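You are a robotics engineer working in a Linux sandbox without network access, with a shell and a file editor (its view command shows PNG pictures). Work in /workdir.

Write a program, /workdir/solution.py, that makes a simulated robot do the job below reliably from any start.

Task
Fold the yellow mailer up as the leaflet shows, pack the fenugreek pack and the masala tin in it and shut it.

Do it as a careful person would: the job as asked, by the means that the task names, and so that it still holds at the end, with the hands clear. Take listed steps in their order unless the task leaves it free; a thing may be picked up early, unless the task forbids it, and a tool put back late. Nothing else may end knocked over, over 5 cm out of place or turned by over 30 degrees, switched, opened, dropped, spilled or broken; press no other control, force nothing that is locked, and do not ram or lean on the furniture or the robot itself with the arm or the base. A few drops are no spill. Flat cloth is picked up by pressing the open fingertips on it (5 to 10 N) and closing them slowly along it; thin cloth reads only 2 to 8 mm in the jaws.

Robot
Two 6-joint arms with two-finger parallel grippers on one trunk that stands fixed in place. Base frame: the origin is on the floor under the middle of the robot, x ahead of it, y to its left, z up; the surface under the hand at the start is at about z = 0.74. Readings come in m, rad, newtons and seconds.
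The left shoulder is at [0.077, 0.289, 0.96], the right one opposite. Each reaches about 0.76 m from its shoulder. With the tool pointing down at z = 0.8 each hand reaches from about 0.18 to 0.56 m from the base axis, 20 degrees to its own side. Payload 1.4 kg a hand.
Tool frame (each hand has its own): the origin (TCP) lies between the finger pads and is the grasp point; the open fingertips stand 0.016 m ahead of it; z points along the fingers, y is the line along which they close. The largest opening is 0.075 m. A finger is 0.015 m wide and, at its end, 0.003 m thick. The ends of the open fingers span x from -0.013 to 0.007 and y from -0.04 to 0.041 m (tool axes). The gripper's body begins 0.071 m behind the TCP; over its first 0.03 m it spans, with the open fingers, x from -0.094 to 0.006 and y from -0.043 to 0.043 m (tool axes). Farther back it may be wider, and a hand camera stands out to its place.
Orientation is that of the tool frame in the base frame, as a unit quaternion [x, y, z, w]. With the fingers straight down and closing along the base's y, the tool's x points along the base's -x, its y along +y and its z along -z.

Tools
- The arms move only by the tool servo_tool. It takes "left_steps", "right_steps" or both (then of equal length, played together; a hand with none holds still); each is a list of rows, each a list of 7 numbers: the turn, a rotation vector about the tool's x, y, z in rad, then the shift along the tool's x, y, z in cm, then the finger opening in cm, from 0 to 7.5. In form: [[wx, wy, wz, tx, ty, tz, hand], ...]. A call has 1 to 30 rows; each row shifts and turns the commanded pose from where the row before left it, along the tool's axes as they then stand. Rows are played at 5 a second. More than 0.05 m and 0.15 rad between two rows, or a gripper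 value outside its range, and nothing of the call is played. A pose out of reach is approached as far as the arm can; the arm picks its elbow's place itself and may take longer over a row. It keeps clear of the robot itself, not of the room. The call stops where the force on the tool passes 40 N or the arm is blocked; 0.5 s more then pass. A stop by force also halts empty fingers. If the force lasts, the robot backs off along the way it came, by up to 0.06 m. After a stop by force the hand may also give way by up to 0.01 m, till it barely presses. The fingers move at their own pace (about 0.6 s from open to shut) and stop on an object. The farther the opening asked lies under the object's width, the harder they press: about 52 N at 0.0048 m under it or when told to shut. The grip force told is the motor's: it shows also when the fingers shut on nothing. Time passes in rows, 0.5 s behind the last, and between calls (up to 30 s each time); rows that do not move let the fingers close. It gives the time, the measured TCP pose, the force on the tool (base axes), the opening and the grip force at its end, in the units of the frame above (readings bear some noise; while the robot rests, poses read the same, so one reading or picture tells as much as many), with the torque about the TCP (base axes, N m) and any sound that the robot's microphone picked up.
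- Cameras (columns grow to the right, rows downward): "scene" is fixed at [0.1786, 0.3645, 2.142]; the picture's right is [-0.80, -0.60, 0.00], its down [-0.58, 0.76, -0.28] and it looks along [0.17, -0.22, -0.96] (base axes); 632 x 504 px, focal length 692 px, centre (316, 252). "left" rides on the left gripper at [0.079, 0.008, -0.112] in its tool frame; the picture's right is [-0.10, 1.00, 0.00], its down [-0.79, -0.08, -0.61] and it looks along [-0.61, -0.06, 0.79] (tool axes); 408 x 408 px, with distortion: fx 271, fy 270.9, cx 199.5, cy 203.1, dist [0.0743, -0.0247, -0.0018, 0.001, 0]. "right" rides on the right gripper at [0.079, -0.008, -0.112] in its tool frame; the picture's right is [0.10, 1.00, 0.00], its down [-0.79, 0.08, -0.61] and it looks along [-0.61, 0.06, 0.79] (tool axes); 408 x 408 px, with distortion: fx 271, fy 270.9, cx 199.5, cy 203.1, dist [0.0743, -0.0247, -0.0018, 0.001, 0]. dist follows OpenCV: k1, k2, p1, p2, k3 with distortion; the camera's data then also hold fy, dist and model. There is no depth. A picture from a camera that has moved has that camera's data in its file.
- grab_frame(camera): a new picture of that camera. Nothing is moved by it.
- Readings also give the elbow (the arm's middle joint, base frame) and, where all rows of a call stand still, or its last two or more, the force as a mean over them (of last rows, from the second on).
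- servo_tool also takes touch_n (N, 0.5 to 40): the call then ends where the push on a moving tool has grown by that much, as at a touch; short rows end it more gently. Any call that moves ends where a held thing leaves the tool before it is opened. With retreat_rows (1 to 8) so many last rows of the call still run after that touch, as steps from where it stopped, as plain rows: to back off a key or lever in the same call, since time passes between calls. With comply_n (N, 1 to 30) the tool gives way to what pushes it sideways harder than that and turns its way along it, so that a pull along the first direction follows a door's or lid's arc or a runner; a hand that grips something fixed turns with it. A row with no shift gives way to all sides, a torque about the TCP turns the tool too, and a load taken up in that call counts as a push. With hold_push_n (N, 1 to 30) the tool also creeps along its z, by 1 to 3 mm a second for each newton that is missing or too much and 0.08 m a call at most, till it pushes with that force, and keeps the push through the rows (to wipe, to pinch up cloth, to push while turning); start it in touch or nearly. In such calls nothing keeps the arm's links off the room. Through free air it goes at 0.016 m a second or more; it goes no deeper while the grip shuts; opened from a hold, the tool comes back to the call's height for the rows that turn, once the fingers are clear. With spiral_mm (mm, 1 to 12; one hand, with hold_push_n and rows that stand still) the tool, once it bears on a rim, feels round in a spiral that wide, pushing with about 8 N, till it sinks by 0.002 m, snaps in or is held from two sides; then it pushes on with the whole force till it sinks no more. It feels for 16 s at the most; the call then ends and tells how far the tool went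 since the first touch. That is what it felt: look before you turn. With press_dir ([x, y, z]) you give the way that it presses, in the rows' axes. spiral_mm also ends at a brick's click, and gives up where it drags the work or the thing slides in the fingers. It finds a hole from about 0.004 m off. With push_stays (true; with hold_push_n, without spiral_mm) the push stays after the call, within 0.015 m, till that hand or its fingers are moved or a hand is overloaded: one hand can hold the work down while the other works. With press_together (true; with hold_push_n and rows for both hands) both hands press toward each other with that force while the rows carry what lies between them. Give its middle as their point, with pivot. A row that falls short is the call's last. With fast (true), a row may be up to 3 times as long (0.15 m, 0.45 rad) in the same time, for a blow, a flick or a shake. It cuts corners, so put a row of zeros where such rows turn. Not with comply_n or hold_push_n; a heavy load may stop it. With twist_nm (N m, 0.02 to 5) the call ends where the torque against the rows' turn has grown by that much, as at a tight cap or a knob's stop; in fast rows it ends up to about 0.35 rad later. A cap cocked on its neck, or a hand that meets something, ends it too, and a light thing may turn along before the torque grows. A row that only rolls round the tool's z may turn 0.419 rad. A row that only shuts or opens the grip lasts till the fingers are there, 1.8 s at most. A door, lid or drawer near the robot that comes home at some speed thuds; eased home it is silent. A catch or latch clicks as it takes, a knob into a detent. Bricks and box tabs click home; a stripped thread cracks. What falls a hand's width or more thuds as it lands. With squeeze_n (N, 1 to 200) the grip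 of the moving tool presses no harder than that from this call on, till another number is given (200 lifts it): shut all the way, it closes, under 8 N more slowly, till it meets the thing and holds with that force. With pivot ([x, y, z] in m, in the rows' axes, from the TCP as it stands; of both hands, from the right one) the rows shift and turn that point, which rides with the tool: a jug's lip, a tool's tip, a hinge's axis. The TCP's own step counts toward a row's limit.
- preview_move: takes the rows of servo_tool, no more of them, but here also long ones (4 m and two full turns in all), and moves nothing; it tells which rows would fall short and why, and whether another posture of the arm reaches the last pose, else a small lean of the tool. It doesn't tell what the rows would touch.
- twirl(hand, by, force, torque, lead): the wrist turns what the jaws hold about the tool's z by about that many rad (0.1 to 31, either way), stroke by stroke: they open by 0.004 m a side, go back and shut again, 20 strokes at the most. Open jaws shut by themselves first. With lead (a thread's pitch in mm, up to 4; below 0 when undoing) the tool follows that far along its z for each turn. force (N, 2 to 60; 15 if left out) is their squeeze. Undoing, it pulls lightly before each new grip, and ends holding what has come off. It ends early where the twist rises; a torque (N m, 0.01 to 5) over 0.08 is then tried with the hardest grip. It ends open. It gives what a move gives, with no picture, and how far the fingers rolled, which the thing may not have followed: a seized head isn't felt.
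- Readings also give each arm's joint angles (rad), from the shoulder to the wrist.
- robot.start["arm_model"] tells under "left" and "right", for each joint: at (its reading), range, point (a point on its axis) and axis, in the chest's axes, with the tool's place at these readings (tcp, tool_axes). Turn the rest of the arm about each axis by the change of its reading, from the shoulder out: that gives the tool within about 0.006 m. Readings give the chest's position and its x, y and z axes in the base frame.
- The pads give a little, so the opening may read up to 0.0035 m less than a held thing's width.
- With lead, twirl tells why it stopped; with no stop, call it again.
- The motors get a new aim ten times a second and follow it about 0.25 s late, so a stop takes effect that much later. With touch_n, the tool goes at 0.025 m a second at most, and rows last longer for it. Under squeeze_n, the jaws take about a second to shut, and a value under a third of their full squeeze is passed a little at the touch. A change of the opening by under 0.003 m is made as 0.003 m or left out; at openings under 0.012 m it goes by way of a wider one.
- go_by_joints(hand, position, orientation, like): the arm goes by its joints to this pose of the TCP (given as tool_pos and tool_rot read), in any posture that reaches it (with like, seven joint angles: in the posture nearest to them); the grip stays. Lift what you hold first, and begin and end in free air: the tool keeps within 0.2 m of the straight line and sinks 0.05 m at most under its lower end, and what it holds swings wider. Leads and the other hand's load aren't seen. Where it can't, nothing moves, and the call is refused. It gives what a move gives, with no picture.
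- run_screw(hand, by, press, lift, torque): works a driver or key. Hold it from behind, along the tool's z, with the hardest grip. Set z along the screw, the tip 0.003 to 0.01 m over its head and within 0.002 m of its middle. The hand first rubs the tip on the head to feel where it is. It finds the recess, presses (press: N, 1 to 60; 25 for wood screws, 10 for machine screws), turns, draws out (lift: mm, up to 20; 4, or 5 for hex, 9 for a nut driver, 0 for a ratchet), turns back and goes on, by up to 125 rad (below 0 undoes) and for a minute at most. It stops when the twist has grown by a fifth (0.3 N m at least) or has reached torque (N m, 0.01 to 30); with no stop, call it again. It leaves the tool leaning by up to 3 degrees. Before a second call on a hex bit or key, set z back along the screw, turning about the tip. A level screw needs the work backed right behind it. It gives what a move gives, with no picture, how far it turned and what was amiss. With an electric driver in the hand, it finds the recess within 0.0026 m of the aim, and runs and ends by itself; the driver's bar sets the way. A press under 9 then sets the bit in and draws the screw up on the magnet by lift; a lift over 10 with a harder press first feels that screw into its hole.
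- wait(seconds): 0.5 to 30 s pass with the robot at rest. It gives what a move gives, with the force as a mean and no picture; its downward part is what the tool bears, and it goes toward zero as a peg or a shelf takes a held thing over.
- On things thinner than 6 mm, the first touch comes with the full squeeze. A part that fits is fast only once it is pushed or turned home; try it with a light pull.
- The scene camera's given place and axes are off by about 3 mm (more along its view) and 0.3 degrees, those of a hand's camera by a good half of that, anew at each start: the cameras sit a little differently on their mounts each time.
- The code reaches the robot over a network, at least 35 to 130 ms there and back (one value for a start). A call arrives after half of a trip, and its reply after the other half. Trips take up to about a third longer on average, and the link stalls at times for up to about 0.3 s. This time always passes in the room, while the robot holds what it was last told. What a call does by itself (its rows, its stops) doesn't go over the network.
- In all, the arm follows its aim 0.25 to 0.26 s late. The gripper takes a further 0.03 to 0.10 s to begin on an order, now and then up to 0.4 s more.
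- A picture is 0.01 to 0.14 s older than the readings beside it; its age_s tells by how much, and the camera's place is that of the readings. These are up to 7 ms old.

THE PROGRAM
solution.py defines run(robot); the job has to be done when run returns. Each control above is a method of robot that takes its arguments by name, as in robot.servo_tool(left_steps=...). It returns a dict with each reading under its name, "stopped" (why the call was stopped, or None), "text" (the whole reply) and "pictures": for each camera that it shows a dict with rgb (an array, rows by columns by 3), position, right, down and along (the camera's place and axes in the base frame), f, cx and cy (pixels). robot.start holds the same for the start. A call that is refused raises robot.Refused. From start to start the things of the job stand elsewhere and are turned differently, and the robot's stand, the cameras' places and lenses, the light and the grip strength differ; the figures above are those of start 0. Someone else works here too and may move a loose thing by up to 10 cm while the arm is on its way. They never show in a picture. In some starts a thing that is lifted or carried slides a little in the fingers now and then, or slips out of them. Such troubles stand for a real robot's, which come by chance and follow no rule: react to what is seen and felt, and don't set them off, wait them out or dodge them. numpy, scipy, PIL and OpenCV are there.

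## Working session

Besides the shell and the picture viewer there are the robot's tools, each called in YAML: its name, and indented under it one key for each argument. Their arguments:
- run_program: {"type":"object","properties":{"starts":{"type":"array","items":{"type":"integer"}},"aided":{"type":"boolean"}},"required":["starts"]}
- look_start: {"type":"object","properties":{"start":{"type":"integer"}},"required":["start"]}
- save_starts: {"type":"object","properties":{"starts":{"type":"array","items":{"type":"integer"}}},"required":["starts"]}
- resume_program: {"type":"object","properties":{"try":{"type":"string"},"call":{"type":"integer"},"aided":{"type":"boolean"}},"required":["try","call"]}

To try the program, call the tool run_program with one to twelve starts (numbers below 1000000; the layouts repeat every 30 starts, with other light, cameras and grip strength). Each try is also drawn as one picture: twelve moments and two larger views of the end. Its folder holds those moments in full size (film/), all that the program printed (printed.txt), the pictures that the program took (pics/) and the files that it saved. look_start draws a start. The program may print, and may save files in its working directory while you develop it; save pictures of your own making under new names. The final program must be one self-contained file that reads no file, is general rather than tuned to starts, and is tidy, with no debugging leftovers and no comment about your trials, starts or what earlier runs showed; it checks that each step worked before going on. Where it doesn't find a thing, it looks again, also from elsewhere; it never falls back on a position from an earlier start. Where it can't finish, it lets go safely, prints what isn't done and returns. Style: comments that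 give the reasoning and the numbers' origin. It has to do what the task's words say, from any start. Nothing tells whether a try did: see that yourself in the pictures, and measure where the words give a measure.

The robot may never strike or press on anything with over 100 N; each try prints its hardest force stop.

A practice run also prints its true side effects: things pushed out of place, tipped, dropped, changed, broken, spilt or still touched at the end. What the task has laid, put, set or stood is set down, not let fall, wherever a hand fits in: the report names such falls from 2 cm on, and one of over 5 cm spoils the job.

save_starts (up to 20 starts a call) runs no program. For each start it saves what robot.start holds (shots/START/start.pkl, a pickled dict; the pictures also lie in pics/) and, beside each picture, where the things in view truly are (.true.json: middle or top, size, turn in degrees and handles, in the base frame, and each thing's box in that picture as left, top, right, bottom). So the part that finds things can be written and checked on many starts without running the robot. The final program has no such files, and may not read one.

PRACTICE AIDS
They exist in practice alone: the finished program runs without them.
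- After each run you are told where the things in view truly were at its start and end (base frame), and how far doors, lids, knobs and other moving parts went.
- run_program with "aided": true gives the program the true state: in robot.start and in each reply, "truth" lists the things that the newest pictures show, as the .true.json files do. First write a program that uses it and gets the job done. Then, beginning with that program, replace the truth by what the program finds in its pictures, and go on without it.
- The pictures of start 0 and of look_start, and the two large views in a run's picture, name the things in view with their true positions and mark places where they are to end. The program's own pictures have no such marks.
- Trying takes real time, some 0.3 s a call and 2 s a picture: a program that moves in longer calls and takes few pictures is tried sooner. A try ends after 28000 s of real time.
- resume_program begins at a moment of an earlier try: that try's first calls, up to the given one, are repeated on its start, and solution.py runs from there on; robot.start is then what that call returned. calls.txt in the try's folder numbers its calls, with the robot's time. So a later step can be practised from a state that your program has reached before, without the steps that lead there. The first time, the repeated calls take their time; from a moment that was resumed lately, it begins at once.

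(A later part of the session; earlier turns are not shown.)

```bash
cd /workdir; sed -n 245,420p src/e_job.py
```

```text
        self.move(hand, [back, (back, hand.width + 4)], hold=2)
        self.move(hand, [back @ shift(-14 * Z), (bite.pose(most - 30, 45), 75)], hold=0)
        self.expect({BACK: sprung(most)})
        self.review()

    def fold(self, name, path, entry, holds, back, press=0):
        """Pinch a panel and carry it through these states, then part of the way back."""
        work = pinch_ways(name, path, entry)
        hold = holds and holds(path)
        hand, i, j = self.plan(work, hold)
        helper = self.hands[other(hand.side)]
        if hold:
            self.brace(helper, hold, j)
        self.travel(hand, self.box @ work.poses[i, 0], 44)
        self.look(hand)
        self.loose.add(name)
        self.pinch(hand, *work.poses[i, 1:3], -press * Z)
        parts = np.linspace(0, 1, 13)
        arc = [folded(between([entry] + path[1:], part))[INDEX[name]] @ work.details[i] for part in parts]
        self.move(hand, [(pose, 0, -press * Z) for pose in arc[1:]], step=14)
        self.wait(4)
        arc = [pose for pose, part in zip(arc, parts) if part >= back][::-1]
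        self.move(hand, [(pose, 0, -press / 2 * Z) for pose in arc])
        self.let_go(hand, arc[-1], 10 * (name == FRONT))
        self.expect({name: sprung(path[-1][name])})
        self.angles['floor'] *= self.angle(BACK) < 28
        if hold:
            self.unbrace(helper)
        self.review()

    def shove(self, hand, work, i, path, spring, force=0, more=0):
        """Push the card along a path and follow it back as far as it springs.  The force, which the arm would not
        give by itself, grows from a fourth on the way to the whole at the end; up to so much more is added there
        if the arm has given way."""
        self.travel(hand, self.box @ work.poses[i, 0], 0)
        self.look(hand)
        self.move(hand, [work.poses[i, 1]], step=15, hold=0)
        name = moving(path)
        span = abs(path[-1][name] - path[0][name])
        self.loose |= {name, work.details[i][0][0]}
        parts = np.linspace(0, 1, int(span / 8) + 2)
        arc = [pushing(path, *work.details[i], part) for part in parts]
        normals = [facing(path) * folded(between(path, part))[INDEX[work.details[i][0][0]], :3, 2] for part in parts]
        self.move(hand, [(pose, 0, force * min(part, 0.25) * normal) for pose, part, normal in zip(arc, parts, normals)], step=14)
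        if more:
            for _ in range(3):
                force = np.clip(force + 0.7 * self.shortfall(hand) @ normals[-1], force, more)
                note('  more %.1f' % force)
                self.move(hand, [(arc[-1], 0, force * normals[-1])], hold=3)
        else:
            self.move(hand, [(arc[-1], 0, force * part * unit(normals[-1] - 0.3 * Z)) for part in np.minimum(np.arange(0.25, 2, 0.1), 1)])
        back = [pose for pose, part in zip(arc, parts) if (1 - part) * span < spring + 15][::-1]
        self.move(hand, back + [back[-1] @ shift(-45 * Z)], hold=0)

    def push(self, changes, spots, holds, touching=(), spring=65, sways=((0, 0),), leans=LEANS, force=0, more=0):
        path = [{**self.angles, **({'floor': 0} if holds else {}), **change} for change in [{}] + changes]
        work, hold = push_ways(path, spots, touching, sways, leans), holds and holds([self.angles] + path if self.angle('floor') else path)
        hand, i, j = self.plan(work, hold)
        holder = self.hands[other(hand.side)]
        if hold:
            self.brace(holder, hold, j)
        self.shove(hand, work, i, path, spring, force, more)
        name, to = next(iter(changes[-1].items()))
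        self.expect({name: to if name == 'floor' else max(sprung(to), self.angles[name])})
        if hold:
            self.unbrace(holder)
        self.review()

    def ear(self, side, wall, to):
        s, name, up = SIGN[side], f'{side} {wall.split()[0]} ear', self.angles[wall]
        start = self.angles.get(name, 0)
        changes = [{name: start + (to - start) * part, wall: up + give} for part, give in ((.25, 4), (.5, 1), (.75, -4), (1, -8))]
        if wall == FRONT:
            spots, sways = [(name, (s * 143, -84), (s * 138, -84))], [(0, 0), (-25 * s, 0)]
        else:
            spots, sways = [(name, (s * 145, 98), (s * 142, 98))], [(-30 * s, -25), (-50 * s, -20)]
        self.push(changes, spots, pins(FLOOR_SPOTS + [(-s * 125, v, 0.5) for v in (-20, 10)]), (), 60, sways, more=5)

    def beside(self, hand, ways):
        """The best way for a hand while the other one stays where it is."""
        for _, i, q in ways.ranked(hand, self.box, self.ground, 0.08):
            if arms_gap(hand.side, q, self.hands[other(hand.side)].q).min() > 15:
                return i
        raise Trouble('no way past the other arm')

    def raise_side(self, side):
        """The box is lifted by its front wall, so that a fingertip gets under the flat side wall and can push it up."""
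        work = roll_ways(Roll.RAISE, side, {**self.angles, FRONT: 81})
        hold = grip_ways([self.angles] + [stage[0] for stage in work.stages[2:]], 81)
        hand, i, j = self.plan(work, hold)
        holder, roll = self.hands[other(hand.side)], work.details[i]
        self.brace(holder, hold, j)
        self.angles[FRONT] = 81
        self.travel(hand, self.box @ work.poses[i, 0], 0)
        self.look(hand)
        self.loose.update(roll.names[:2])
        grip = inverse(self.box) @ holder.placed(holder.goal)[0]
        if roll.flat:
            self.move(holder, [shift(34 * Z) @ grip], step=8, hold=0)
            self.move(hand, [work.poses[i, 0] @ shift(35 * Z)], step=15, hold=1)
            self.settle(hand)
            self.move(hand, [work.poses[i, 1]], step=10)
            self.move(holder, [grip, (grip, None, -10 * Z)], step=6, hold=0)
        self.move(hand, [roll.at(step)[:2] for step in np.linspace(0, 3, 13)], step=14)
        self.wait(2)
        back = [roll.at(step)[0] for step in np.linspace(3, 1, 5)]
        self.move(hand, back + [back[-1] @ shift(-45 * Z)], hold=0)
        self.expect({roll.names[0]: sprung(92)})
        self.unbrace(holder)
        self.review()

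    def nudge(self, hand, change, *choices):
        """A light push on the lid while the other hand holds the box; choices: lists of spots, the better first."""
        path = [dict(self.angles), {**self.angles, **change}]
        for spots in choices:
            with suppress(Trouble):
                ways = push_ways(path, spots, (BACK, 'lid'), leans=SIDEWAYS + LEANS[::2])
                i = self.beside(hand, ways)
                break
        else:
            raise Trouble('no way to nudge the lid')
        note('nudge', ways.details[i][0], self.tell(ways.poses[i, 1]))
        self.shove(hand, ways, i, path, 20, more=3)

    def roll(self, side):
        wing, second = side + ' wing', self.locked(other(side))
        lid = {BACK: 88, 'lid': 4, wing: 2} if second else {BACK: 88, 'lid': max(self.angle('lid'), 9), wing: self.angle(wing) + 4}
        work = roll_ways(Roll.OVER, side, {**self.angles, FRONT: 87, **lid})
        hold = grip_ways([self.angles] + [stage[0] for stage in work.stages[2:]])
        hand, i, j = self.plan(work, hold)
        holder, roll = self.hands[other(hand.side)], work.details[i]
        self.brace(holder, hold, j)
        self.angles[FRONT] = 87
        if second:
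            self.nudge(hand, {'lid': -8, wing: -18}, [(wing, (SIGN[side] * 134, v)) for v in (195, 210)])
            self.expect({'lid': 2, wing: 0})
        elif self.angle(BACK) < 80:
            self.nudge(hand, {BACK: 94}, LID_SPOTS[2:], LID_SPOTS)
            self.expect({BACK: 84})
        self.travel(hand, self.box @ work.poses[i, 0], 0)
        self.look(hand)
        self.loose.update(roll.names)
        self.move(hand, [roll.at(step)[:2] for step in np.arange(0, 2.1, 0.2)], step=12, hold=0, squeeze_n=200)
        clicks, end = self.clicks, roll.at(9)[0]
        self.insist(hand, roll, 2, 8, 20, squeeze_n=35)
        with suppress(Slip):
            self.move(hand, [roll.at(step)[:2] for step in (8.25, 8.5, 8.75)] + [(end, 0)], hold=8, squeeze_n=28)
        # Squeezed flat, the wall may stand on its two tabs just beyond their slots.  Leaning inward pries it open again.
        for squeeze, lean in ((28, 0), (28, 6), (28, 12), (28, 17), (45, 0), (45, 8), (45, 16), (45, 21)):
            if self.clicks < clicks + 2:
                leaning = turn(Y, -SIGN[side] * lean, moved(end, TIP) + 15 * Z) @ end
                with suppress(Trouble):
                    self.move(hand, [(leaning, 0, -12 * Z)], swing=0.04, squeeze_n=squeeze)
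        with suppress(Slip):
            self.move(hand, [(end, 0)], swing=0.04, squeeze_n=20)
        self.move(hand, [(end, hand.width + 20)] * 4 + [end @ shift(-75 * Z)], hold=0, squeeze_n=200)
        self.expect(dict.fromkeys(roll.names, 90))
        top = upright(roll.heading, 0, roll.ahead, (SIGN[side] * 97.5, -10, 66))
        self.move(hand, [(shift(25 * Z) @ top, 0)] * 3 + [shift(15 * Z) @ top])
        self.settle(hand)
        for press in (0, 8, 14, 20, 26):
            self.move(hand, [(top, 0, -press * Z)], step=8)
        self.move(hand, [top, shift(25 * Z) @ top], hold=0)
        self.unbrace(holder)
        self.review()

    def picks(self, hand, item, size):
        """Tool poses that take an item where it lies, for each grip with five rolls, the least first; and a function
        that tells which of them the hand can get to with the box at some place."""
        poses = item @ np.array([[side_grip(size, lean, roll, flip) for roll in (0, 5, -5, 10, -10)] for lean, flip in GRIPS])
        stops, card = np.stack([poses, shift(60 * Z) @ poses], 2), cloud(self.angles)[::2]
        good = (hand.roughly(stops)[1].min(2) > 0.12) & (trunk_gap(stops).min(2) > 15) & (self.ground.above(moved(poses, CORNERS)).min(2) > 0)

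        def free(box):
            points, clear = moved(box, card), good.copy()
            points = points[np.linalg.norm((points - item[:3, 3])[:, :2], axis=1) < 220]
```

```bash
cd /workdir; cat src/b_ways.py
```

```text
# ---------------------------------------------------------------- ways of using a hand on the box
class Trouble(Exception):
    """A step went wrong in a way that looking again and retrying may mend."""


class Slip(Trouble):
    """The robot has felt something leave the jaws."""


class Ways:
    """Alternatives for one hand.  Each is a few key poses in the floor's frame, one for each stage; a stage is
    (angles of the creases, jaw opening, panels that the fingers may touch)."""

    def __init__(self, options, stages, press=0):
        self.stages, self.press, self.barred = stages, press, None
        poses = np.array([o[0] for o in options]).reshape(max(len(options), 1), -1, 4, 4)
        room = np.min(moved(poses, CORNERS)[..., 2], axis=(1, 2), initial=99) - 6
        clouds = [cloud(stage[0]) for stage in stages]
        for i, (points, (_, opening, touching)) in enumerate(zip(clouds, stages) if options else ()):
            live = np.flatnonzero(room > 1)
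            raised = points[:, 2] > 2
            free = ~np.isin(DOT_PANEL[raised], [INDEX[name] for name in touching])
            for part in np.array_split(live, len(live) // 100 + 1):
                local = moved(inverse(poses[part, i % poses.shape[1]]), points[raised]).astype(np.float32)
                gap = np.minimum(body_gap(local).min(-1, initial=99) - 3,
                                 finger_gap(local[:, free], opening).min(-1, initial=99))
                room[part] = np.minimum(room[part], gap - HALF)
        keep = np.flatnonzero(room[:len(options)] > 1)
        if not len(keep):
            raise Trouble('the card leaves no room for the hand')
        self.poses, self.room = poses[keep], room[keep]
        self.merit = np.minimum(self.room, 12) / 12 - np.array([options[i][1] for i in keep])
        self.details = [options[i][2] for i in keep]
        self.trees = [cKDTree(points) for points in (clouds if poses.shape[1] > 1 else [np.vstack(clouds)])]

    def reach(self, hand, box, spare, some=slice(None)):
        """Scores and joint angles of the ways with the box there, and which of them this arm can follow."""
        poses = box @ self.poses[some]
        q, margin = hand.roughly(poses)
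        margin = np.minimum(margin, 0.08 + (trunk_gap(poses) - 5 - self.press * 0.7) / 120).min(-1, initial=9)
        score = self.merit[some] + np.minimum(margin, 0.35) / 0.35
        if self.press:
            score -= np.maximum(softness(hand.side, q[:, 0]) * 16 - 8, 0) / 10
        if self.barred:
            margin = margin - 9 * self.barred(hand.side, box)[some]
        return score, q, np.flatnonzero((margin > spare) & (abs(np.diff(q, axis=1)).max((1, 2), initial=0) < 1.7))

    def unhindered(self, box, ground, some):
        return ground.above(moved(box @ self.poses[some], HULL)).min((1, 2), initial=99) > 3

    def hope(self, hand, box, ground):
        """A quick guess at the best score, from a sample of the ways."""
        some = np.argsort(-self.merit)[::len(self.merit) // 100 + 1]
        score, _, good = self.reach(hand, box, 0.13, some)
        return score[good[self.unhindered(box, ground, some[good])]].max(initial=-9)

    def ranked(self, hand, box, ground, spare, most=100):
        """(score, index, joints) of the ways that this arm can follow with its links clear of the card, best first."""
        side = hand.side
        score, q, good = self.reach(hand, box, spare)
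        if self.press:
            tips = moved(box @ self.poses[good, 0], TIP + np.outer((-1, 1), Y) * self.stages[0][1] / 2)
            good = good[tips[..., 0].min(-1) > ground.edge + 12]
        good = good[np.argsort(-score[good])[:most]]
        aimed = forward(side, q[good] - levers(side, q[good], TIP)[..., 2] * self.press / STIFFNESS)[0]
        good = good[self.unhindered(box, ground, good) & (trunk_gap(aimed).min(-1) > 12)]
        links = moved(inverse(box), bones(forward(side, q[good])[1])[..., 8:, :])
        gap = np.min([tree.query(links[:, i], distance_upper_bound=LINK + 20)[0].min(-1)
                      for i, tree in enumerate(self.trees)], 0) - LINK
        score[good] -= 0.9 * (np.maximum(20 - gap, 0) / 20) ** 2
        return [(score[i], i, q[i]) for i in sorted(good[gap > 0], key=lambda i: -score[i])]


def pointing(along, across, tip):
    """Tool pose with the fingers along one direction, closing along another, the fingertip at a point."""
    return frame(np.array([np.cross(across, along), across, along]).T, tip) @ shift(-TIP)


def upright(heading, aside, ahead, tip=(0, 0, 0)):
    """Fingers down with the camera toward heading, then the wrist leaned toward +v (ahead) and +u (aside)."""
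    lean = spin(Y, np.radians(aside)) @ spin(X, np.radians(-ahead))
    return pointing(lean @ -Z, lean @ (sin(heading), -cos(heading), 0), tip)


LEANS = [(a, b) for a in (-45, -30, -15, 0, 15, 30, 45) for b in (-40, -25, -10, 5, 20) if np.hypot(a, b) < 53]


def blend(a, b, part):
    return {name: a.get(name, 0) * (1 - part) + b.get(name, 0) * part for name in {*a, *b}}


def between(path, part):
    """The creases' angles some part of the way along a list of states."""
    i = min(int(part * (len(path) - 1)), len(path) - 2)
    return blend(path[i], path[i + 1], part * (len(path) - 1) - i)


def keyed(keys, step):
    """The numbers of a table at one of its rows, or between two."""
    return [np.interp(step, range(len(keys)), column) for column in np.transpose(keys)]


class Bite:
    """Jaws from above across an ear of the back wall, to tilt it about the wall's crease.  The inner finger goes
    into the cut between ear and side wall."""
    MIDDLE, SPAN = 31.4, 55.8

    def __init__(self, along, camera, lean):
        self.along, self.camera, self.lean = along, X * camera, lean

    def pose(self, tilt, height=1):
        up, out = Z * cos(tilt) - Y * sin(tilt), Y * cos(tilt) + Z * sin(tilt)
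        along = -up * cos(self.lean) - self.camera * sin(self.lean)
        across = np.cross(along, self.camera * cos(self.lean) - up * sin(self.lean))
        return pointing(along, across, (self.along, 61.5, height) + out * self.MIDDLE)


def bite_ways(angles, tilt):
    touching = ('back wall', 'lid', 'left back ear', 'right back ear', 'left wing', 'right wing')
    bites = [Bite(along, camera, lean) for along in (-118, 118) for camera in (1, -1) for lean in (12, 18, 25, 33)]
    options = [([bite.pose(angle) for angle in (0, tilt / 2, tilt)], abs(bite.lean - 16) / 80, bite) for bite in bites]
    return Ways(options, [(angles, 75, touching)] + [({**angles, 'back wall': angle}, Bite.SPAN, touching) for angle in (tilt / 2, tilt)], 20)


def grasps(name, depth):
    """Tool poses on the flat blank that pinch a panel about depth deep, across any stretch of its free edge."""
    for angle in range(0, 360, 15):
        along = np.array([cos(angle), sin(angle), 0])
        for point, normal in zip(*rim(OUTLINE[name], 16)):
            tip = point + along * depth
            before = point - np.outer((3, 12, 25), along)
            if normal @ along < -0.7 and outside(name, tip) < -12 and abs(tip[0]) < 68 and \
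                    all((outside(other, before) > 1).all() for other in NAMES):
                for across in (Z, -Z):
                    yield pointing(along, across, tip), 0.5 * (1 + normal @ along)


def pinch_ways(name, path, entry=None, leave=3, depth=22):
    """Pinch a panel and carry it through a list of states.  With entry, the open jaws come in as they would for that
    state, and shutting them bends the panel there from the first state."""
    i = INDEX[name]
    start = entry or path[0]
    parts = np.linspace(0, 1, 5)
    states = [between([start] + path[1:], part) for part in parts]
    frames = np.array([folded(state)[i] for state in states])
    first = folded(path[0])[i]
    options = []
    for grasp, cost in grasps(name, depth):
        near = frames[0] @ grasp
        near[:3, 3] += moved(first @ grasp, TIP - 10 * Z) - moved(near, TIP - 10 * Z)
        poses = [near @ shift(-(depth + 18) * Z), near, *(frames @ grasp)]
        options.append((poses, cost, grasp))
    return Ways(options, [(path[0], 44, ())] * 2 + [(state, 3, [name]) for state in states[:-1]] + [(states[-1], leave, [name])])


def pins(spots, opening=0):
    return lambda path: hold_ways(path, spots, opening)


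def hold_ways(path, spots, opening=0):
    """One hand presses the blank on the table, at one of these (u, v, cost).  About one fingertip the blank can pivot;
    open jaws, which may lean only about the line of their tips, hold it twice as well."""
    if opening:
        poses = [(upright(heading, 0, 0) @ turn(Y, lean, TIP), abs(lean) / 150) for heading in range(0, 360, 15) for lean in range(-48, 49, 8)]
    else:
        poses = [(upright(heading, *lean), np.hypot(*lean) / 150) for heading in range(0, 360, 30) for lean in LEANS]
    options = [([shift((u, v, HALF)) @ pose], cost + more, None) for u, v, cost in spots for pose, more in poses
               if abs(v) + abs(pose[1, 1]) * opening / 2 < 52 or not opening]
    touching = ['floor'] + [side + part for side in SIDES for part in WALL_PARTS]
    return Ways(options, [(between(path, part), opening, touching) for part in np.linspace(1, 0, 11)], 16)


def grip_ways(path, upright_at=87):
    """One hand holds the box by its front wall, which it keeps upright."""
    first, *rest = [{**state, 'front wall': upright_at} for state in path]
    return pinch_ways('front wall', [path[0], *rest], first, leave=30)


FINGER_EDGES = np.array([(x, y, z) for z in np.arange(16, -40, -2.)
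                         for x in (np.interp(z, FINGER[:, 0], FINGER[:, 1]), FINGER_BACK)
                         for y in (0, np.interp(z, FINGER[:, 0], FINGER[:, 2]))])
SHUT_EDGES = np.vstack([FINGER_EDGES, FINGER_EDGES * (1, -1, 1)])


def behind(name, panel, spot, hand, edges=SHUT_EDGES, face=1):
    """The hand, turned as given, with its fingertip at a spot of a panel and then drawn back till it only just
    touches the panel's underside (face -1: its upper side)."""
    pose = shift(moved(panel, flat(spot))) @ hand
    local = moved(inverse(panel) @ pose, edges)
    depth = np.where(outside(name, local) < 0, face * local[..., 2], 0).max(-1) + HALF
    return shift(-face * depth[..., None] * panel[:3, 2]) @ pose


def moving(path):
    """The crease that a path turns the most."""
    return max(path[-1], key=lambda name: abs(path[-1][name] - path[0].get(name, 0)))


def facing(path):
    """1 where a path folds the card further, -1 where it opens it or tips it on its back."""
    name = moving(path)
    return -1 if name == 'floor' or path[-1][name] < path[0].get(name, 0) else 1


def pushing(path, spot, hand, sway, part):
    """Pose some part of the way through a push; the hand sways by (aside, ahead) degrees over the whole of it."""
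    name, first, later = spot[0], np.array(spot[1]), np.array(spot[-1])
    hand = turn(Y, sway[0] * part) @ turn(X, -sway[1] * part) @ hand
    return behind(name, folded(between(path, part))[INDEX[name]], first + (later - first) * min(4 * part, 1), hand, face=facing(path))


def push_ways(path, spots, touching=(), sways=((0, 0),), leans=LEANS):
    """Shut fingers push the card through a list of states.  spots: a panel and the (u, v) where they bear at first,
    and later."""
    parts = np.linspace(0, 1, 7)
    states = [between(path, part) for part in parts]
    hands = np.array([upright(heading, *lean) for heading in range(0, 360, 30) for lean in leans])
    options, face, (hinge, out, _) = [], facing(path), crease(moving(path))
    for spot in spots:
        panels = np.array([folded(state)[INDEX[spot[0]]] for state in states])
        normals = face * panels[:, :3, 2]
        for sway in sways:
            poses = np.stack([pushing(path, spot, hands, sway, part) for part in parts], 1)
            # Fingers that have to move along their own length towards the wrist would only slide off the edge.
            slip = -(poses[..., :3, 2] * normals).sum(-1).min(1)
            # Where the shaft bears on the panel's edge instead of the tip on its face, the push has other levers;
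            # and close to the crease it would take more force than the soft arm gives.
            aloof = -(face * moved(inverse(panels) @ poses, TIP)[:, :3, 2]).min(1)
            local = moved(inverse(panels[3:]) @ poses[:, 3:], SHUT_EDGES)
            bearing = (outside(spot[0], local) < 0) & (face * local[..., 2] > -HALF - 2)
            lever = np.where(bearing, abs((local - hinge) @ out), 999).min((1, 2)) / abs((flat(spot[-1]) - hinge) @ out)
            cost = (1 + poses[..., 2, 2].mean(1)) / 2 + np.maximum(slip - 0.3, 0) + np.maximum(aloof - 8, 0) / 12 \
                + 2 * np.maximum(0.75 - lever, 0)
            clear = shift(-10 * normals[0]) @ poses[:, :1]
            poses = np.concatenate([clear @ shift(-45 * Z), clear, poses], 1)
            good = (slip < 0.9) & (moved(poses, TIP)[..., 2].min(1) > 2)
            options += [(poses[i], cost[i] + np.hypot(*sway) / 300, (spot, hands[i], sway)) for i in np.flatnonzero(good)]
    names = {spot[0] for spot in spots}
    return Ways(options, [(path[0], 0, ()), (path[0], 0, names)] + [(state, 0, (*names, *touching)) for state in states])


class Roll:
    """The inner fingertip takes a side wall from the table up, over the top and down inside the box.  Pushed at its
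    far end, the card gives at one crease after the other, from the floor outward, each time where the lever is
    longest.  On the way the jaws open, so that the outer finger backs the wall, and at the end they squeeze it."""
    # Outer wall, wall top and inner wall (degrees); the fingertip's distance from the inner wall's crease; the hand's
    # lean; the outer finger's distance from the upright wall; the shift toward the front that keeps the hand off the
    # lid's wing.
    RAISE = [(8, 0, 0, 52, 48, 0, 0), (35, 3, 3, 48, 48, 0, 0), (65, 3, 3, 47, 48, 0, 0), (92, 5, 5, 46, 42, 0, 0)]
    OVER = [(40, 0, 0, 36, 44, 0, 20), (65, 3, 3, 36, 44, 0, 20), (91, 6, 5, 35, 40, 10, 20), (91, 22, 12, 33, 36, 22, 20),
            (91, 55, 14, 27, 28, 20, 20), (90, 75, 15, 22, 21, 14, 20), (90, 90, 16, 19, 16, 9, 20),
            (90, 90, 40, 28, 2, 3, 14), (90, 90, 66, 44, -8, 0, 4), (90, 70, 110, 44, -4, 0, 0), (90, 90, 90, 44, -14, 0, 0)]
    # A wall that has been rolled and has sprung back is stood up by the outer finger before the inner one comes down on
    # it.  For the first seven keys: the outer fingertip's distance from the floor's crease, the lean and the opening.
    AGAIN = [(50, 46, 72), (50, 41, 67), (50, 32, 60), (52, 24, 46), (52, 16, 36), (48, 9, 33), (44, 2, 30)]

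    def __init__(self, keys, side, angles, along, heading, ahead):
        self.side, self.angles, self.heading, self.ahead = side, angles, heading, ahead
        self.names = [side + part for part in WALL_PARTS]
        now = [angles.get(name, 0) for name in self.names]
        self.flat, self.again = now[0] < 12, keys is self.OVER and now[1] + now[2] > 50
        self.keys = np.array(keys, float)
        self.keys[:, -1] = along - self.keys[:, -1]
        if self.flat:
            self.keys[0, -1] = -28
        else:
            # Creases that were bent before keep what they have, and the fingertip starts a little behind the card.
            self.keys[:, :3] = np.maximum(self.keys[:, :3], np.minimum(now, 90))
            self.keys[0, 0] = now[0] - (8 if self.again else 5)

    def at(self, step):
        """Pose, opening, the inner wall's axes and state at a key, or between two."""
        *angles, reach, lean, spare, along = keyed(self.keys, step)
        state, sign = {**self.angles, **dict(zip(self.names, angles))}, SIGN[self.side]
        panels = dict(zip(NAMES, folded(state)))
        if self.again and step < len(self.AGAIN):
            reach, lean, opening = keyed(self.AGAIN, step)
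            name, spot, finger = self.names[0], (sign * (103.2 + reach), along), sign
        else:
            name, spot, finger = self.names[2], (sign * (173 + reach), along), -sign
            tip = moved(panels[name], (*spot, -HALF))
            across = 104.7 + spare - sign * tip[0]
            opening = np.clip(across / cos(lean) if lean > 0 else across * cos(lean) - (64.6 - tip[2]) * sin(lean), 0, 72)
        hand = upright(self.heading, sign * lean, self.ahead)
        mirror = np.array([1, np.sign(hand[0, 1]) * finger, 1])
        gap = Y * mirror * opening / 2
        edges = FINGER_EDGES * mirror + gap if opening else SHUT_EDGES
        return behind(name, panels[name], spot, hand @ shift(-gap), edges), opening, panels[self.names[2]][:3, :3], state


def roll_ways(keys, side, angles):
    options, touching = [], [side + part for part in (*WALL_PARTS, ' front ear', ' back ear')]
    for along in (-24, -16, -8, 0, 12, 24):
        for heading in (-90,) if keys is Roll.OVER else range(0, 360, 30):
            for ahead in (-38, -31, -24, -15, -5, 5):
                roll = Roll(keys, side, angles, along, heading, ahead)
                stops = [roll.at(i) for i in range(len(keys))]
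                outset = shift((22 * SIGN[side], 0, 0) * np.array(roll.flat)) @ stops[0][0] @ shift(-35 * Z)
                options.append(([outset] + [stop[0] for stop in stops], abs(along) / 80 + abs(ahead) / 150, roll))
    return Ways(options, [(angles, stops[0][1], touching)] + [(state, opening, touching) for _, opening, _, state in stops])


class Astride:
    """Open jaws astride the ridge between lid and flap.  Keys: the angles of lid and flap; the rear fingertip's
    distance from the ridge and its gap to the lid; the same for the front fingertip and the flap."""

    def __init__(self, keys, angles, along, heading, aside):
        self.keys, self.angles, self.along, self.hand = np.array(keys, float), angles, along, upright(heading, aside, 0)

    def at(self, step):
        """Pose, opening, the flap's axes and state at a key, or between two."""
        lid, flap, back, off_lid, down, off_flap = keyed(self.keys, step)
        state = {**self.angles, 'lid': lid, 'flap': flap}
        panels = folded(state)[[INDEX['lid'], INDEX['flap']]]
        rear, front = carried(panels, [0, 1], np.array([(self.along, 243 - back, -HALF - off_lid), (self.along, 243 + down, -HALF - off_flap)]))
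        across = rear - front
        pose = shift((rear + front) / 2) @ frame(spin(X, np.arctan2(across[2], across[1]))) @ self.hand
        return pose, np.linalg.norm(across), panels[1, :3, :3], state


def astride_ways(keys, angles):
    options = []
    for along in (-30, 0, 30):
        for heading in (0, 180):
            for aside in (-30, -20, -10, 0, 10, 20, 30):
                way = Astride(keys, angles, along, heading, aside)
                stops = [way.at(i) for i in range(len(keys))]
                options.append(([stops[0][0] @ shift(-25 * Z)] + [stop[0] for stop in stops], abs(along) / 80 + abs(aside) / 50, way))
    return Ways(options, [(angles, stops[0][1], ())] + [(state, opening, ('lid', 'flap', 'front wall')) for _, opening, _, state in stops])


def side_grip(size, lean, roll, flip):
    """Tool pose in an item's frame, whose origin is the middle of its underside: jaws across its width, with the
    lower fingertip 3 mm above the underside."""
    return upright(180 * flip, lean, roll, (0, 0, 3 + abs(sin(roll)) * size[1] / 2))


GRIPS = [(lean, flip) for lean in (-36, -24, -12, 0, 12, 24, 36) for flip in (0, 1)]


def place_ways(angles, size, rest):
    """Lower an item into the box on to this height, its length along the box's."""
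    options = []
    for lean, flip in GRIPS:
        for v in (-8, 0):
            for yaw in (-8, 0, 8, 172, 180, 188):
                pose = shift((0, v, rest)) @ turn(Z, yaw) @ side_grip(size, lean, 0, flip)
                poses = [shift((82 - rest) * part * Z) @ pose for part in (1, 0.5, 0)]
                options.append((poses, abs(lean) / 90 + abs(sin(yaw)), GRIPS.index((lean, flip))))
    return Ways(options, [(angles, size[1] + 8, ())] * 3)


CORE = np.array([(-44, 0, -130), (-44, 0, -80), (-22, 0, -30), (0, 0, 0), (30, 0, -120), (85, 0, -120.)])
GIRTH = np.r_[[52] * 15, [41] * 3, 48, 57, 47, 22, 22, 22]
APART = GIRTH[:, None] + GIRTH
APART[-len(CORE):, -len(CORE):] = -99
SKIN = np.vstack([BULK, finger_points(0), finger_points(60)])


def arms_gap(side, q, other_q):
    """Room between two arms, for all their postures.  The girths include the margin that the robot keeps."""
    pose, points = forward(side, q)
    other_pose, other_points = forward(other(side), other_q)
    mine = np.concatenate([bones(points), moved(pose, CORE)], -2)
    links = np.linalg.norm(mine[..., None, :] - np.vstack([bones(other_points), moved(other_pose, CORE)]), axis=-1) - APART
    local = moved(inverse(pose), moved(other_pose, SKIN))
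    return np.minimum(links.min((-1, -2)), np.minimum(body_gap(local), finger_gap(local, 0)).min(-1) - 10)


def other(side):
    return LEFT if side == RIGHT else RIGHT


def choose(hands, box, ground, work, hold=None, spare=0.08):
    """Best (score, side, way of working, way of holding) with the box there, or None."""
    best = None
    for side in SIDES:
        workers = work.ranked(hands[side], box, ground, spare)
        holders = hold.ranked(hands[other(side)], box, ground, spare) if hold and workers else []
        for score, i, q in workers[:8]:
            j = None
            if hold:
                if not holders:
                    break
                held = np.array([h[2][-1] for h in holders[:100]])
                gaps = np.min([arms_gap(other(side), held, at) for at in q], 0)
                total = np.array([h[0] for h in holders[:100]]) + np.minimum(gaps, 40) / 40 - 99 * (gaps < 13)
                score, j = score + total.max() - 3, holders[total.argmax()][1]
            if score > -50 and (best is None or score > best[0]):
                best = (score, side, i, j)
    return best
```

```bash
cd /workdir; cat src/a_geometry.py; cat dev/lab.py dev/x_main.py dev/x.py dev/z_run.py mk.sh dd.sh v.sh
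```

```text
from contextlib import suppress

import cv2
import numpy as np
from scipy.linalg import block_diag
from scipy.optimize import least_squares
from scipy.spatial import cKDTree
from scipy.spatial.transform import Rotation

LEFT, RIGHT = 'left', 'right'
SIDES = (LEFT, RIGHT)
SIGN = {LEFT: -1, RIGHT: 1}
X, Y, Z = np.eye(3)
TABLE = 740.0
HALF = 1.5


# ---------------------------------------------------------------- frames
def unit(v):
    v = np.asarray(v, float)
    return v / np.maximum(np.linalg.norm(v, axis=-1, keepdims=True), 1e-12)


def cos(degrees):
    return np.cos(np.radians(degrees))


def sin(degrees):
    return np.sin(np.radians(degrees))


def frame(axes=np.eye(3), origin=(0, 0, 0)):
    axes, origin = np.asarray(axes, float), np.asarray(origin, float)
    pose = np.zeros(np.broadcast_shapes(axes.shape[:-2], origin.shape[:-1]) + (4, 4))
    pose[..., :3, :3], pose[..., :3, 3], pose[..., 3, 3] = axes, origin, 1
    return pose


def shift(by):
    return frame(origin=by)


def spin(axis, radians):
    """Rotation matrices about one unit axis."""
    k = np.cross(np.eye(3), axis)
    a = np.asarray(radians, float)[..., None, None]
    return np.eye(3) + np.sin(a) * k + (1 - np.cos(a)) * (k @ k)


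def turn(axis, degrees, about=(0, 0, 0)):
    return shift(about) @ frame(spin(axis, np.radians(degrees))) @ shift(-np.asarray(about, float))


def from_rotvec(v):
    return spin(unit(v), np.linalg.norm(v))


def to_rotvec(axes):
    return Rotation.from_matrix(axes).as_rotvec()


def moved(pose, points):
    points = np.asarray(points, float)
    if points.ndim == 1:
        return pose[..., :3, :3] @ points + pose[..., :3, 3]
    return points @ np.swapaxes(pose[..., :3, :3], -1, -2) + pose[..., None, :3, 3]


def inverse(pose):
    back = np.swapaxes(pose[..., :3, :3], -1, -2)
    return frame(back, -(back @ pose[..., :3, 3:])[..., 0])


def lying(x, y, yaw):
    """Frame of something that lies on the table, at the middle of the card's thickness."""
    x, y, yaw = np.broadcast_arrays(x, y, yaw)
    return frame(spin(Z, np.radians(yaw)), np.stack([x, y, np.full(x.shape, TABLE + HALF)], -1))


def place_of(pose):
    return np.array([pose[0, 3], pose[1, 3], np.degrees(np.arctan2(pose[1, 0], pose[0, 0]))])


# ---------------------------------------------------------------- the arms
ROOT = {LEFT: np.array([60., 300, 960]), RIGHT: np.array([60., -300, 960])}
LINKS = np.array([(20, 0, 0), (0, 0, 264), (-60, 0, 245), (0, 0, 74.)])
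WRIST = np.array([-44, 0, -166.3])
MOTOR = np.array([-66., 0, 0])
LOW = np.array([-2.58, -1.536, 0.35, -1.536, -1.536, -2.06])
HIGH = np.array([2.58, 2.06, 3.054, 1.536, 1.536, 2.06])
STIFFNESS = np.array([80, 80, 80, 10, 10, 10.])


def joints_of(side, reading):
    q, sign = reading[side + '_joint angles'], 1 if side == RIGHT else -1
    return np.array([sign * q[0], q[1], q[3], q[4], sign * (q[5] - np.pi / 2), sign * q[6]])


def forward(side, q):
    """Tool pose and the five points shoulder, elbow, forearm's end, wrist, wrist motor."""
    heading = spin(Z, q[..., 0])
    points = [ROOT[side] + heading @ LINKS[0]]
    for i in (1, 2, 3):
        axes = heading @ spin(Y, q[..., 1:i + 1].sum(-1))
        points.append(points[-1] + axes @ LINKS[i])
    points.append(points[-1] + axes @ MOTOR)
    axes = axes @ spin(X, q[..., 4]) @ spin(Z, q[..., 5])
    return frame(axes, points[3] - axes @ WRIST), np.stack(points, -2)


def backward(side, pose):
    """Joint angles for tool poses, and how far (rad) they stay inside the joints' ranges."""
    x, y, z = np.moveaxis(moved(pose, WRIST) - ROOT[side], -1, 0)
    heading = np.arctan2(y, x)
    m = spin(Z, -heading) @ pose[..., :3, :3]
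    dip = np.arctan2(m[..., 0, 2], m[..., 2, 2]) % (2 * np.pi)
    out, up = np.hypot(x, y) - LINKS[0, 0] - LINKS[3, 2] * np.sin(dip), z - LINKS[3, 2] * np.cos(dip)
    upper, fore = np.linalg.norm(LINKS[1:3], axis=1)
    bend = np.arccos(np.clip((out ** 2 + up ** 2 - upper ** 2 - fore ** 2) / (2 * upper * fore), -1, 1))
    shoulder = np.arctan2(out, up) - np.arctan2(fore * np.sin(bend), upper + fore * np.cos(bend))
    elbow = bend - np.arctan2(LINKS[2, 0], LINKS[2, 2])
    q = np.stack([heading, shoulder, elbow, dip - shoulder - elbow, -np.arcsin(np.clip(m[..., 1, 2], -1, 1)),
                  np.arctan2(m[..., 1, 0], m[..., 1, 1])], -1)
    return q, np.minimum(q - LOW, HIGH - q).min(-1)


def hinges(side, q):
    """The joints' axes and a point on each."""
    pose, at = forward(side, q)
    heading = spin(Z, q[..., 0])
    bend, swing = heading[..., 1], (heading @ spin(Y, q[..., 1:4].sum(-1)))[..., 0]
    return (np.stack([heading[..., 2], bend, bend, bend, swing, pose[..., :3, 2]], -2),
            np.concatenate([0 * at[..., :1, :] + ROOT[side], at[..., (0, 1, 2, 3, 3), :]], -2))


def levers(side, q, point):
    """Motion (m per rad) of a point of the tool for each joint."""
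    axes, anchors = hinges(side, q)
    return np.cross(axes, moved(forward(side, q)[0], point)[..., None, :] - anchors) / 1000


def softness(side, q):
    """How far (degrees per N) the hand tips over when its fingertips press down."""
    pose, at = forward(side, q)
    arms = (moved(pose, TIP)[..., None, :] - at) @ spin(Z, q[..., 0])
    ahead = (arms[..., :3, 0] / STIFFNESS[1:4]).sum(-1)
    aside = arms[..., 3, 1] * np.cos(q[..., 1:4].sum(-1)) / STIFFNESS[4]
    return np.degrees(np.hypot(ahead, aside) / 1000)


# ---------------------------------------------------------------- the hand's shape
TIP = np.array([2., 0, 16])
FINGER = np.array([(-60, -80, 24), (-43, -46, 17), (-19, -30, 7.5), (4, -13, 3.5), (16, -2, 3.)])
FINGER_BACK = 7.0
LINK = 42
BLOCKS = np.array([[(-94, -45, -101), (8, 45, -60)], [(68, -24, -136), (100, 24, -104)],
                   [(-14, -8, -130), (70, 8, -115)], [(-76, -32, -198), (-12, 32, -100)]], float)
BONES = np.array([np.interp(np.r_[0:1:6j, 1.2:2:6j, 2.33:4:6j], range(5), one) for one in np.eye(5)]).T


def lattice(low, high, step):
    axes = [np.linspace(a, b, int(np.ceil((b - a) / step)) + 1) for a, b in zip(low, high)]
    return np.stack(np.meshgrid(*axes), -1).reshape(-1, len(axes))


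CORNERS = np.vstack([lattice(a, b, 999) for a, b in BLOCKS])
BULK = np.vstack([lattice(a, b, 34) for a, b in BLOCKS])


def finger_points(opening):
    return np.array([(x, s * (opening / 2 + y), z) for s in (1, -1) for z, edge, thick in FINGER
                     for x in (edge, FINGER_BACK) for y in (0, thick)])


HULL = np.vstack([CORNERS, finger_points(50)[1::2]])


def finger_gap(points, opening):
    """Distance of points (tool axes) from the fingers, never overrated."""
    x, y, z = np.moveaxis(points, -1, 0)
    out = abs(y) - opening / 2
    edge, thick = np.interp(z, FINGER[:, 0], FINGER[:, 1]), np.interp(z, FINGER[:, 0], FINGER[:, 2])
    return np.maximum.reduce([z - FINGER[-1, 0], FINGER[0, 0] - z, x - FINGER_BACK, 0.75 * (edge - x),
                              -out, out - thick])


def body_gap(points):
    x, y, z = np.moveaxis(points, -1, 0)
    return np.minimum.reduce([np.maximum(np.maximum(abs(x - c[0]) - h[0], abs(y - c[1]) - h[1]), abs(z - c[2]) - h[2])
                              for c, h in zip(BLOCKS.mean(1), (BLOCKS[:, 1] - BLOCKS[:, 0]) / 2)])


def bones(points):
    """Points along upper arm (6), forearm (6), wrist (3) and wrist motor (3)."""
    return BONES @ points


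GUARDED = np.vstack([CORNERS, finger_points(75).reshape(2, len(FINGER), 4, 3)[:, (0, -1), 1::2].reshape(-1, 3)])


def trunk_gap(pose):
    """Room between the hand and where it may not go: the robot's stand and the arms' feet, which the robot refuses
    to come within 22 mm of, and the room's side walls."""
    x, y, z = np.moveaxis(moved(pose, GUARDED), -1, 0)
    stand = np.linalg.norm(np.maximum([x - 146, abs(y) - 426, z - 851], 0), axis=0)
    foot = np.linalg.norm([x - 60, abs(y) - 300, np.maximum(z - 980, 0)], axis=0) - 51
    return np.minimum.reduce([stand - 22, foot - 22, x - 40, y + 570, 720 - y]).min(-1)


# ---------------------------------------------------------------- the blank
def mirrored(half):
    return half + [(-u, v) for u, v in half[::-1]]


def blank():
    """name: (parent, point on the crease, direction away from the crease, outline)."""
    panels = {'floor': (None, (0, 61.5), (0, -1), mirrored([(103.2, -61.5), (103.2, 61.5)])),
              'front wall': ('floor', (0, -61.5), (0, -1), mirrored([(100, -61.5), (100, -124.5)])),
              'back wall': ('floor', (0, 61.5), (0, 1), mirrored([(100, 61.5), (100, 125)])),
              'lid': ('back wall', (0, 125), (0, 1), mirrored([(92, 125), (92, 243)])),
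              'flap': ('lid', (0, 243), (0, 1), mirrored([(87, 243), (87, 280), (81, 294), (67, 300)]))}
    ear = [(100, 66), (153, 66), (157, 70), (157, 106), (133, 119), (100, 122)]
    for side, s in ((LEFT, -1), (RIGHT, 1)):
        for name, parent, outline in (
                ('front ear', 'front wall', [(u, -v) for u, v in ear]),
                ('back ear', 'back wall', ear),
                ('outer wall', 'floor', [(103.2, -61.5), (166.3, -61.5), (166.3, 61.5), (103.2, 61.5)]),
                ('wall top', side + ' outer wall', [(166.3, -58.5), (173, -58.5), (173, 58.5), (166.3, 58.5)]),
                ('inner wall', side + ' wall top', [(173, -58.5), (235, -56), (235, 56), (173, 58.5)]),
                ('wing', 'lid', [(92, 125), (110, 135), (130, 156), (146, 180), (146, 217), (92, 236)])):
            panels[side + ' ' + name] = (parent, (s * outline[0][0], 0), (s, 0), [(s * u, v) for u, v in outline])
    return panels


def anticlockwise(outline):
    p = np.array(outline, float)
    q = np.roll(p, -1, 0)
    return p if (p[:, 0] * q[:, 1] - p[:, 1] * q[:, 0]).sum() > 0 else p[::-1]


WALL_PARTS = (' outer wall', ' wall top', ' inner wall')
PANELS = blank()
NAMES = list(PANELS)
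INDEX = {name: i for i, name in enumerate(NAMES)}
OUTLINE = {name: anticlockwise(panel[3]) for name, panel in PANELS.items()}
OUTWARD = {name: unit(np.roll(p, -1, 0) - p)[:, ::-1] * (1, -1) for name, p in OUTLINE.items()}


def flat(p):
    p = np.asarray(p, float)
    return np.concatenate([p, np.zeros(p.shape[:-1] + (1,))], -1)


def crease(name):
    """A point on a panel's crease, the direction away from it and the axis it folds up about."""
    point, out = flat(PANELS[name][1]), flat(PANELS[name][2])
    return point, out, np.cross(out, Z)


def outside(name, p):
    """How far points of the flat blank lie outside a panel (below 0: inside)."""
    return (p[..., :2] @ OUTWARD[name].T - (OUTWARD[name] * OUTLINE[name]).sum(1)).max(-1)


def folded(angles):
    """Every panel's frame in the box's."""
    poses = []
    for name in NAMES:
        point, _, axis = crease(name)
        poses.append((poses[INDEX[PANELS[name][0]]] if poses else np.eye(4)) @ turn(axis, angles.get(name, 0), point))
    return np.array(poses)


def rim(outline, step):
    """Points along an outline and its outward normals there."""
    points, normals = [], []
    for a, b in zip(outline, np.roll(outline, -1, 0)):
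        count = int(np.ceil(np.linalg.norm(b - a) / step))
        points += [a + (b - a) * (i + 0.5) / count for i in range(count)]
        normals += [unit(b - a)[::-1] * (1, -1)] * count
    return flat(points), flat(normals)


def dots(name):
    inner = lattice(OUTLINE[name].min(0), OUTLINE[name].max(0), 15)
    return np.vstack([flat(OUTLINE[name]), rim(OUTLINE[name], 8)[0], flat(inner[outside(name, inner) < -5])])


DOTS = np.vstack([dots(name) for name in NAMES])
DOT_PANEL = np.concatenate([np.full(len(dots(name)), i) for i, name in enumerate(NAMES)])


def carried(poses, panels, points):
    return (poses[panels, :3, :3] @ points[..., None])[..., 0] + poses[panels, :3, 3]


def cloud(angles):
    return carried(folded(angles), DOT_PANEL, DOTS)


import sys,time,pickle,glob,os; sys.path[:0]=['/workdir/dev','/workdir']
exec(''.join(open('/workdir/src/'+f).read() for f in('a_geometry.py','b_ways.py','c_motion.py','d_sight.py','d_watch.py')))
np.set_printoptions(precision=1,suppress=True,linewidth=170)
def logs(run,start='*'): return pickle.load(open(glob.glob('/workdir/runs/%03d_start%s'%(run,start))[0]+'/log.pkl','rb'))[1]
def mkview(l,raw=False,seat=None):
    n,c,rd,r,ang,box=l[:6]; H={h:Hand(h,rd) for h in SIDES}
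    if len(l)>6:
        for h in H:
            for k in('seat',) if raw else l[6][h]: H[h].__dict__[k]=l[6][h][k]
    if seat is not None and c in H: H[c].seat=seat[c]
    return View(r['pictures'][c],H.values(),H.get(c))
def draw(f,k,zoom=1,crop=None):
    v=f.views[k]; P=f.panels(); own,spots,across,inside=f.edges(k,P); im=v.picture['rgb'][...,::-1].copy(); im=(255*(im/255.)**.8).astype(np.uint8); im[v.seen<.5]//=2
    q=project(v.picture,moved(inverse(f.camera(k)),carried(P,own,spots))); o=np.zeros(2)
    if not v.rider:
        c=project(v.picture,moved(inverse(f.camera(k)),P[0,:3,3]+(30,0,30))); zoom=408/(v.picture['f']/np.linalg.norm(P[0,:3,3]-v.pose[:3,3])*560); o=204-c*zoom
    elif zoom!=1: o=204-q.mean(0)*zoom
    im=cv2.warpAffine(im,np.array([[zoom,0,o[0]],[0,zoom,o[1]]],float),(408,408),flags=cv2.INTER_CUBIC)
    if len(own):
        found,clear,_,_=f.measure(k,P,(own,spots,across,inside),2)
        for p,a,b,i in zip(q*zoom+o,found,clear,inside): cv2.circle(im,tuple(p.round().astype(int).tolist()),1,((255,0,0) if i else (0,160,0)) if b>.5 and abs(a)<1.5 else (0,0,255),-1)
    return im
def sheet(ims,nc=4):
    ims=list(ims)
    while len(ims)%nc and len(ims)>nc: ims.append(ims[0]*0)
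    cv2.imwrite('/workdir/v/a.png',np.vstack([np.hstack(ims[k:k+nc]) for k in range(0,len(ims),nc)]))
def state(run,start,call):
    d,hs,(a,t)=pickle.load(open('/workdir/runs/%03d_start%d/st/%d.pkl'%(run,start,call),'rb')); H={}
    for h in hs: H[h]=Hand.__new__(Hand); H[h].__dict__.update(hs[h])
    m=t['yellow mailer']; box=shift(d['off'] if d.get('off') is not None else np.zeros(3))@lying(m['centre'][0]*1000,m['centre'][1]*1000,m['yaw'])
    return d,H,a,box,t
def contacts(run,start,call,side,far=4):
    d,H,a,box,t=state(run,start,call); h=H[side]; P=folded(a); tip=moved(inverse(box)@h.pose(),TIP); goal=moved(inverse(box)@h.placed(h.goal)[0],TIP)
    print(call,'tip',tip,'goal',goal,'z',-(inverse(box)@h.pose())[:3,2]*90)
    E=np.vstack([SHUT_EDGES,BULK])
    for i,n in enumerate(NAMES):
        l=moved(inverse(box@P[i])@h.pose(),E); dist=np.hypot(np.maximum(outside(n,l),0),np.maximum(abs(l[:,2])-1.5,0))
        k=np.flatnonzero(dist<far)
        if len(k): print('   ',n,a.get(n),'n',len(k),'min %.1f'%dist.min(),'at',l[dist.argmin()],'tool',E[dist.argmin()],'u-range',l[k,0].min().round(),l[k,0].max().round(),'z',l[k,2].min().round(),l[k,2].max().round())
DRY={'back wall not lifted':{BACK:26},'front wall not lifted':{},'front wall not up':{},'lid not lifted':{},'lid in the way':{},
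 'back wall not up':{BACK:88,'lid':2,'left back ear':-13,'right back ear':-13},'left front ear not in':{'left front ear':78,FRONT:70},'right front ear not in':{'right front ear':78},
 'left back ear not in':{'left back ear':82,BACK:76},'right back ear not in':{'right back ear':84,BACK:75},
 'right wall not lifted':{'right outer wall':50,FRONT:83},'left wall not lifted':{'left outer wall':50},
 'right wall not locked':{'right outer wall':90,'right wall top':90,'right inner wall':90,'right front ear':90,'right back ear':90},
 'left wall not locked':{BACK:89,FRONT:89,'left outer wall':90,'left wall top':90,'left inner wall':90,'left front ear':90,'left back ear':90},
 PACK+' not packed':{},TIN+' not packed':{},'lid not shut':{},'flap not bent':{'flap':48,'lid':1},'left wing not folded':{'left wing':88},'right wing not folded':{'right wing':88},'flap not folded':{'flap':104,'lid':27}}
def attempt(g,what,act,i):
    g.loud=g.verbose or 'locked' in what or 'shut' in what
    act(i)
    if getattr(g,'dry',0): g.packed|={what[:-11]}; g.angles.update(DRY[what]); g.robot.ang.update(g.angles)
def wrap(name,f):
    old=getattr(Job,name)
    def new(g,*a):
        note('--',name,*[round(x) for x in a if not isinstance(x,list)]); old(g,*a)
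        if getattr(g,'dry',0): g.angles.update(f(*a)); g.angles['floor']=g.angle(BACK)*(g.angle('floor')>0)*(name=='tip' or g.angle(BACK)<35); g.robot.ang.update(g.angles)
    setattr(Job,name,new)
wrap('tip',lambda to:{'floor':to}); wrap('raise_front',lambda to,k=0:{'floor':26,FRONT:.66*to-11}); wrap('lift_lid',lambda to,h:{'floor':0,BACK:.66*to-14})
Job.attempt=attempt; Job.verbose=False
def main(g):
    g.loud=False
    if g.robot.start['t']>100: return resumed(g)
    g.get_bearings()
    if getattr(g,'dry',0): g.box=lying(*find_blank(View(g.robot.start['pictures']['scene'],[Hand(h,g.robot.start) for h in SIDES]))[1])
    g.raise_walls()
    if os.environ.get('W'): return
    g.fold_ears(); g.lock_sides(); g.fill(); g.close(); note('DONE')
exec(open('/workdir/dev/x_main.py').read())
def back(g,run):
    for d in glob.glob('/workdir/runs/%03d_start*'%run):
        for c,l in enumerate(open(d+'/calls.txt').read().split('\n'),1):
            if len(l.split())>1 and abs(float(l.split()[1])-g.robot.start['t'])<.12 and os.path.exists(d+'/st/%d.pkl'%c):
                hs=pickle.load(open(d+'/st/%d.pkl'%c,'rb'))[1]
                if all(abs(hs[h]['q']-g.hands[h].q).max()<.01 for h in SIDES): g.load(run,c,d.split('start')[1]); return int(d.split('start')[1]),c
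def resumed(g):
    note(back(g,96)); g.loud=True; g.fine=5; g.snap=('scene',)
    g.lift_lid(136,WALL_SPOTS)
def run(robot):
    g=Job(Spy(robot))
    try: main(g)
    except Trouble as e: note('TROUBLE',e); g.keep()
    except Exception: note('CRASH',__import__('traceback').format_exc())
    finally: pickle.dump((robot.start,LOG),open('log.pkl','wb'))
cd /workdir; cat src/a_*.py src/b_*.py src/c_*.py src/d_*.py dev/d_aid.py src/e_*.py dev/z_run.py dev/x.py > solution.py; python3 dev/dry.py "$@" 2>&1 | grep -v '^ *[~^]' | tail -n ${N:-14}
cd /workdir; cat src/a_*.py src/b_*.py src/c_*.py src/d_*.py dev/d_aid.py src/e_*.py dev/z_run.py dev/x.py > solution.py
export OMP_NUM_THREADS=1 OPENBLAS_NUM_THREADS=1
echo "$@" | tr ' ' '\n' | xargs -P2 -I{} sh -c 'python3 dev/dry.py {} > /tmp/dry_{}.txt 2>&1'
for s in "$@"; do echo "#$s $(python3 dev/brief.py /tmp/dry_$s.txt)"; done
# v.sh run pattern starts... : condensed logs
r=$1; shift; for s in "$@"; do echo "#### $s"; grep -vE "settle|look|^plan|item seen" runs/${r}_start$s/out.txt | sed -E "s/\(the readings are.*//; s/; the commanded pose.*//; s/stopped in row [0-9]+ \((left|right) hand\): //; s/the force on the tool passed its limit at/LIMIT/" | grep -vE "${G:-^zzz}" | cut -c1-${W:-130} | head -${H:-60}; done
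```

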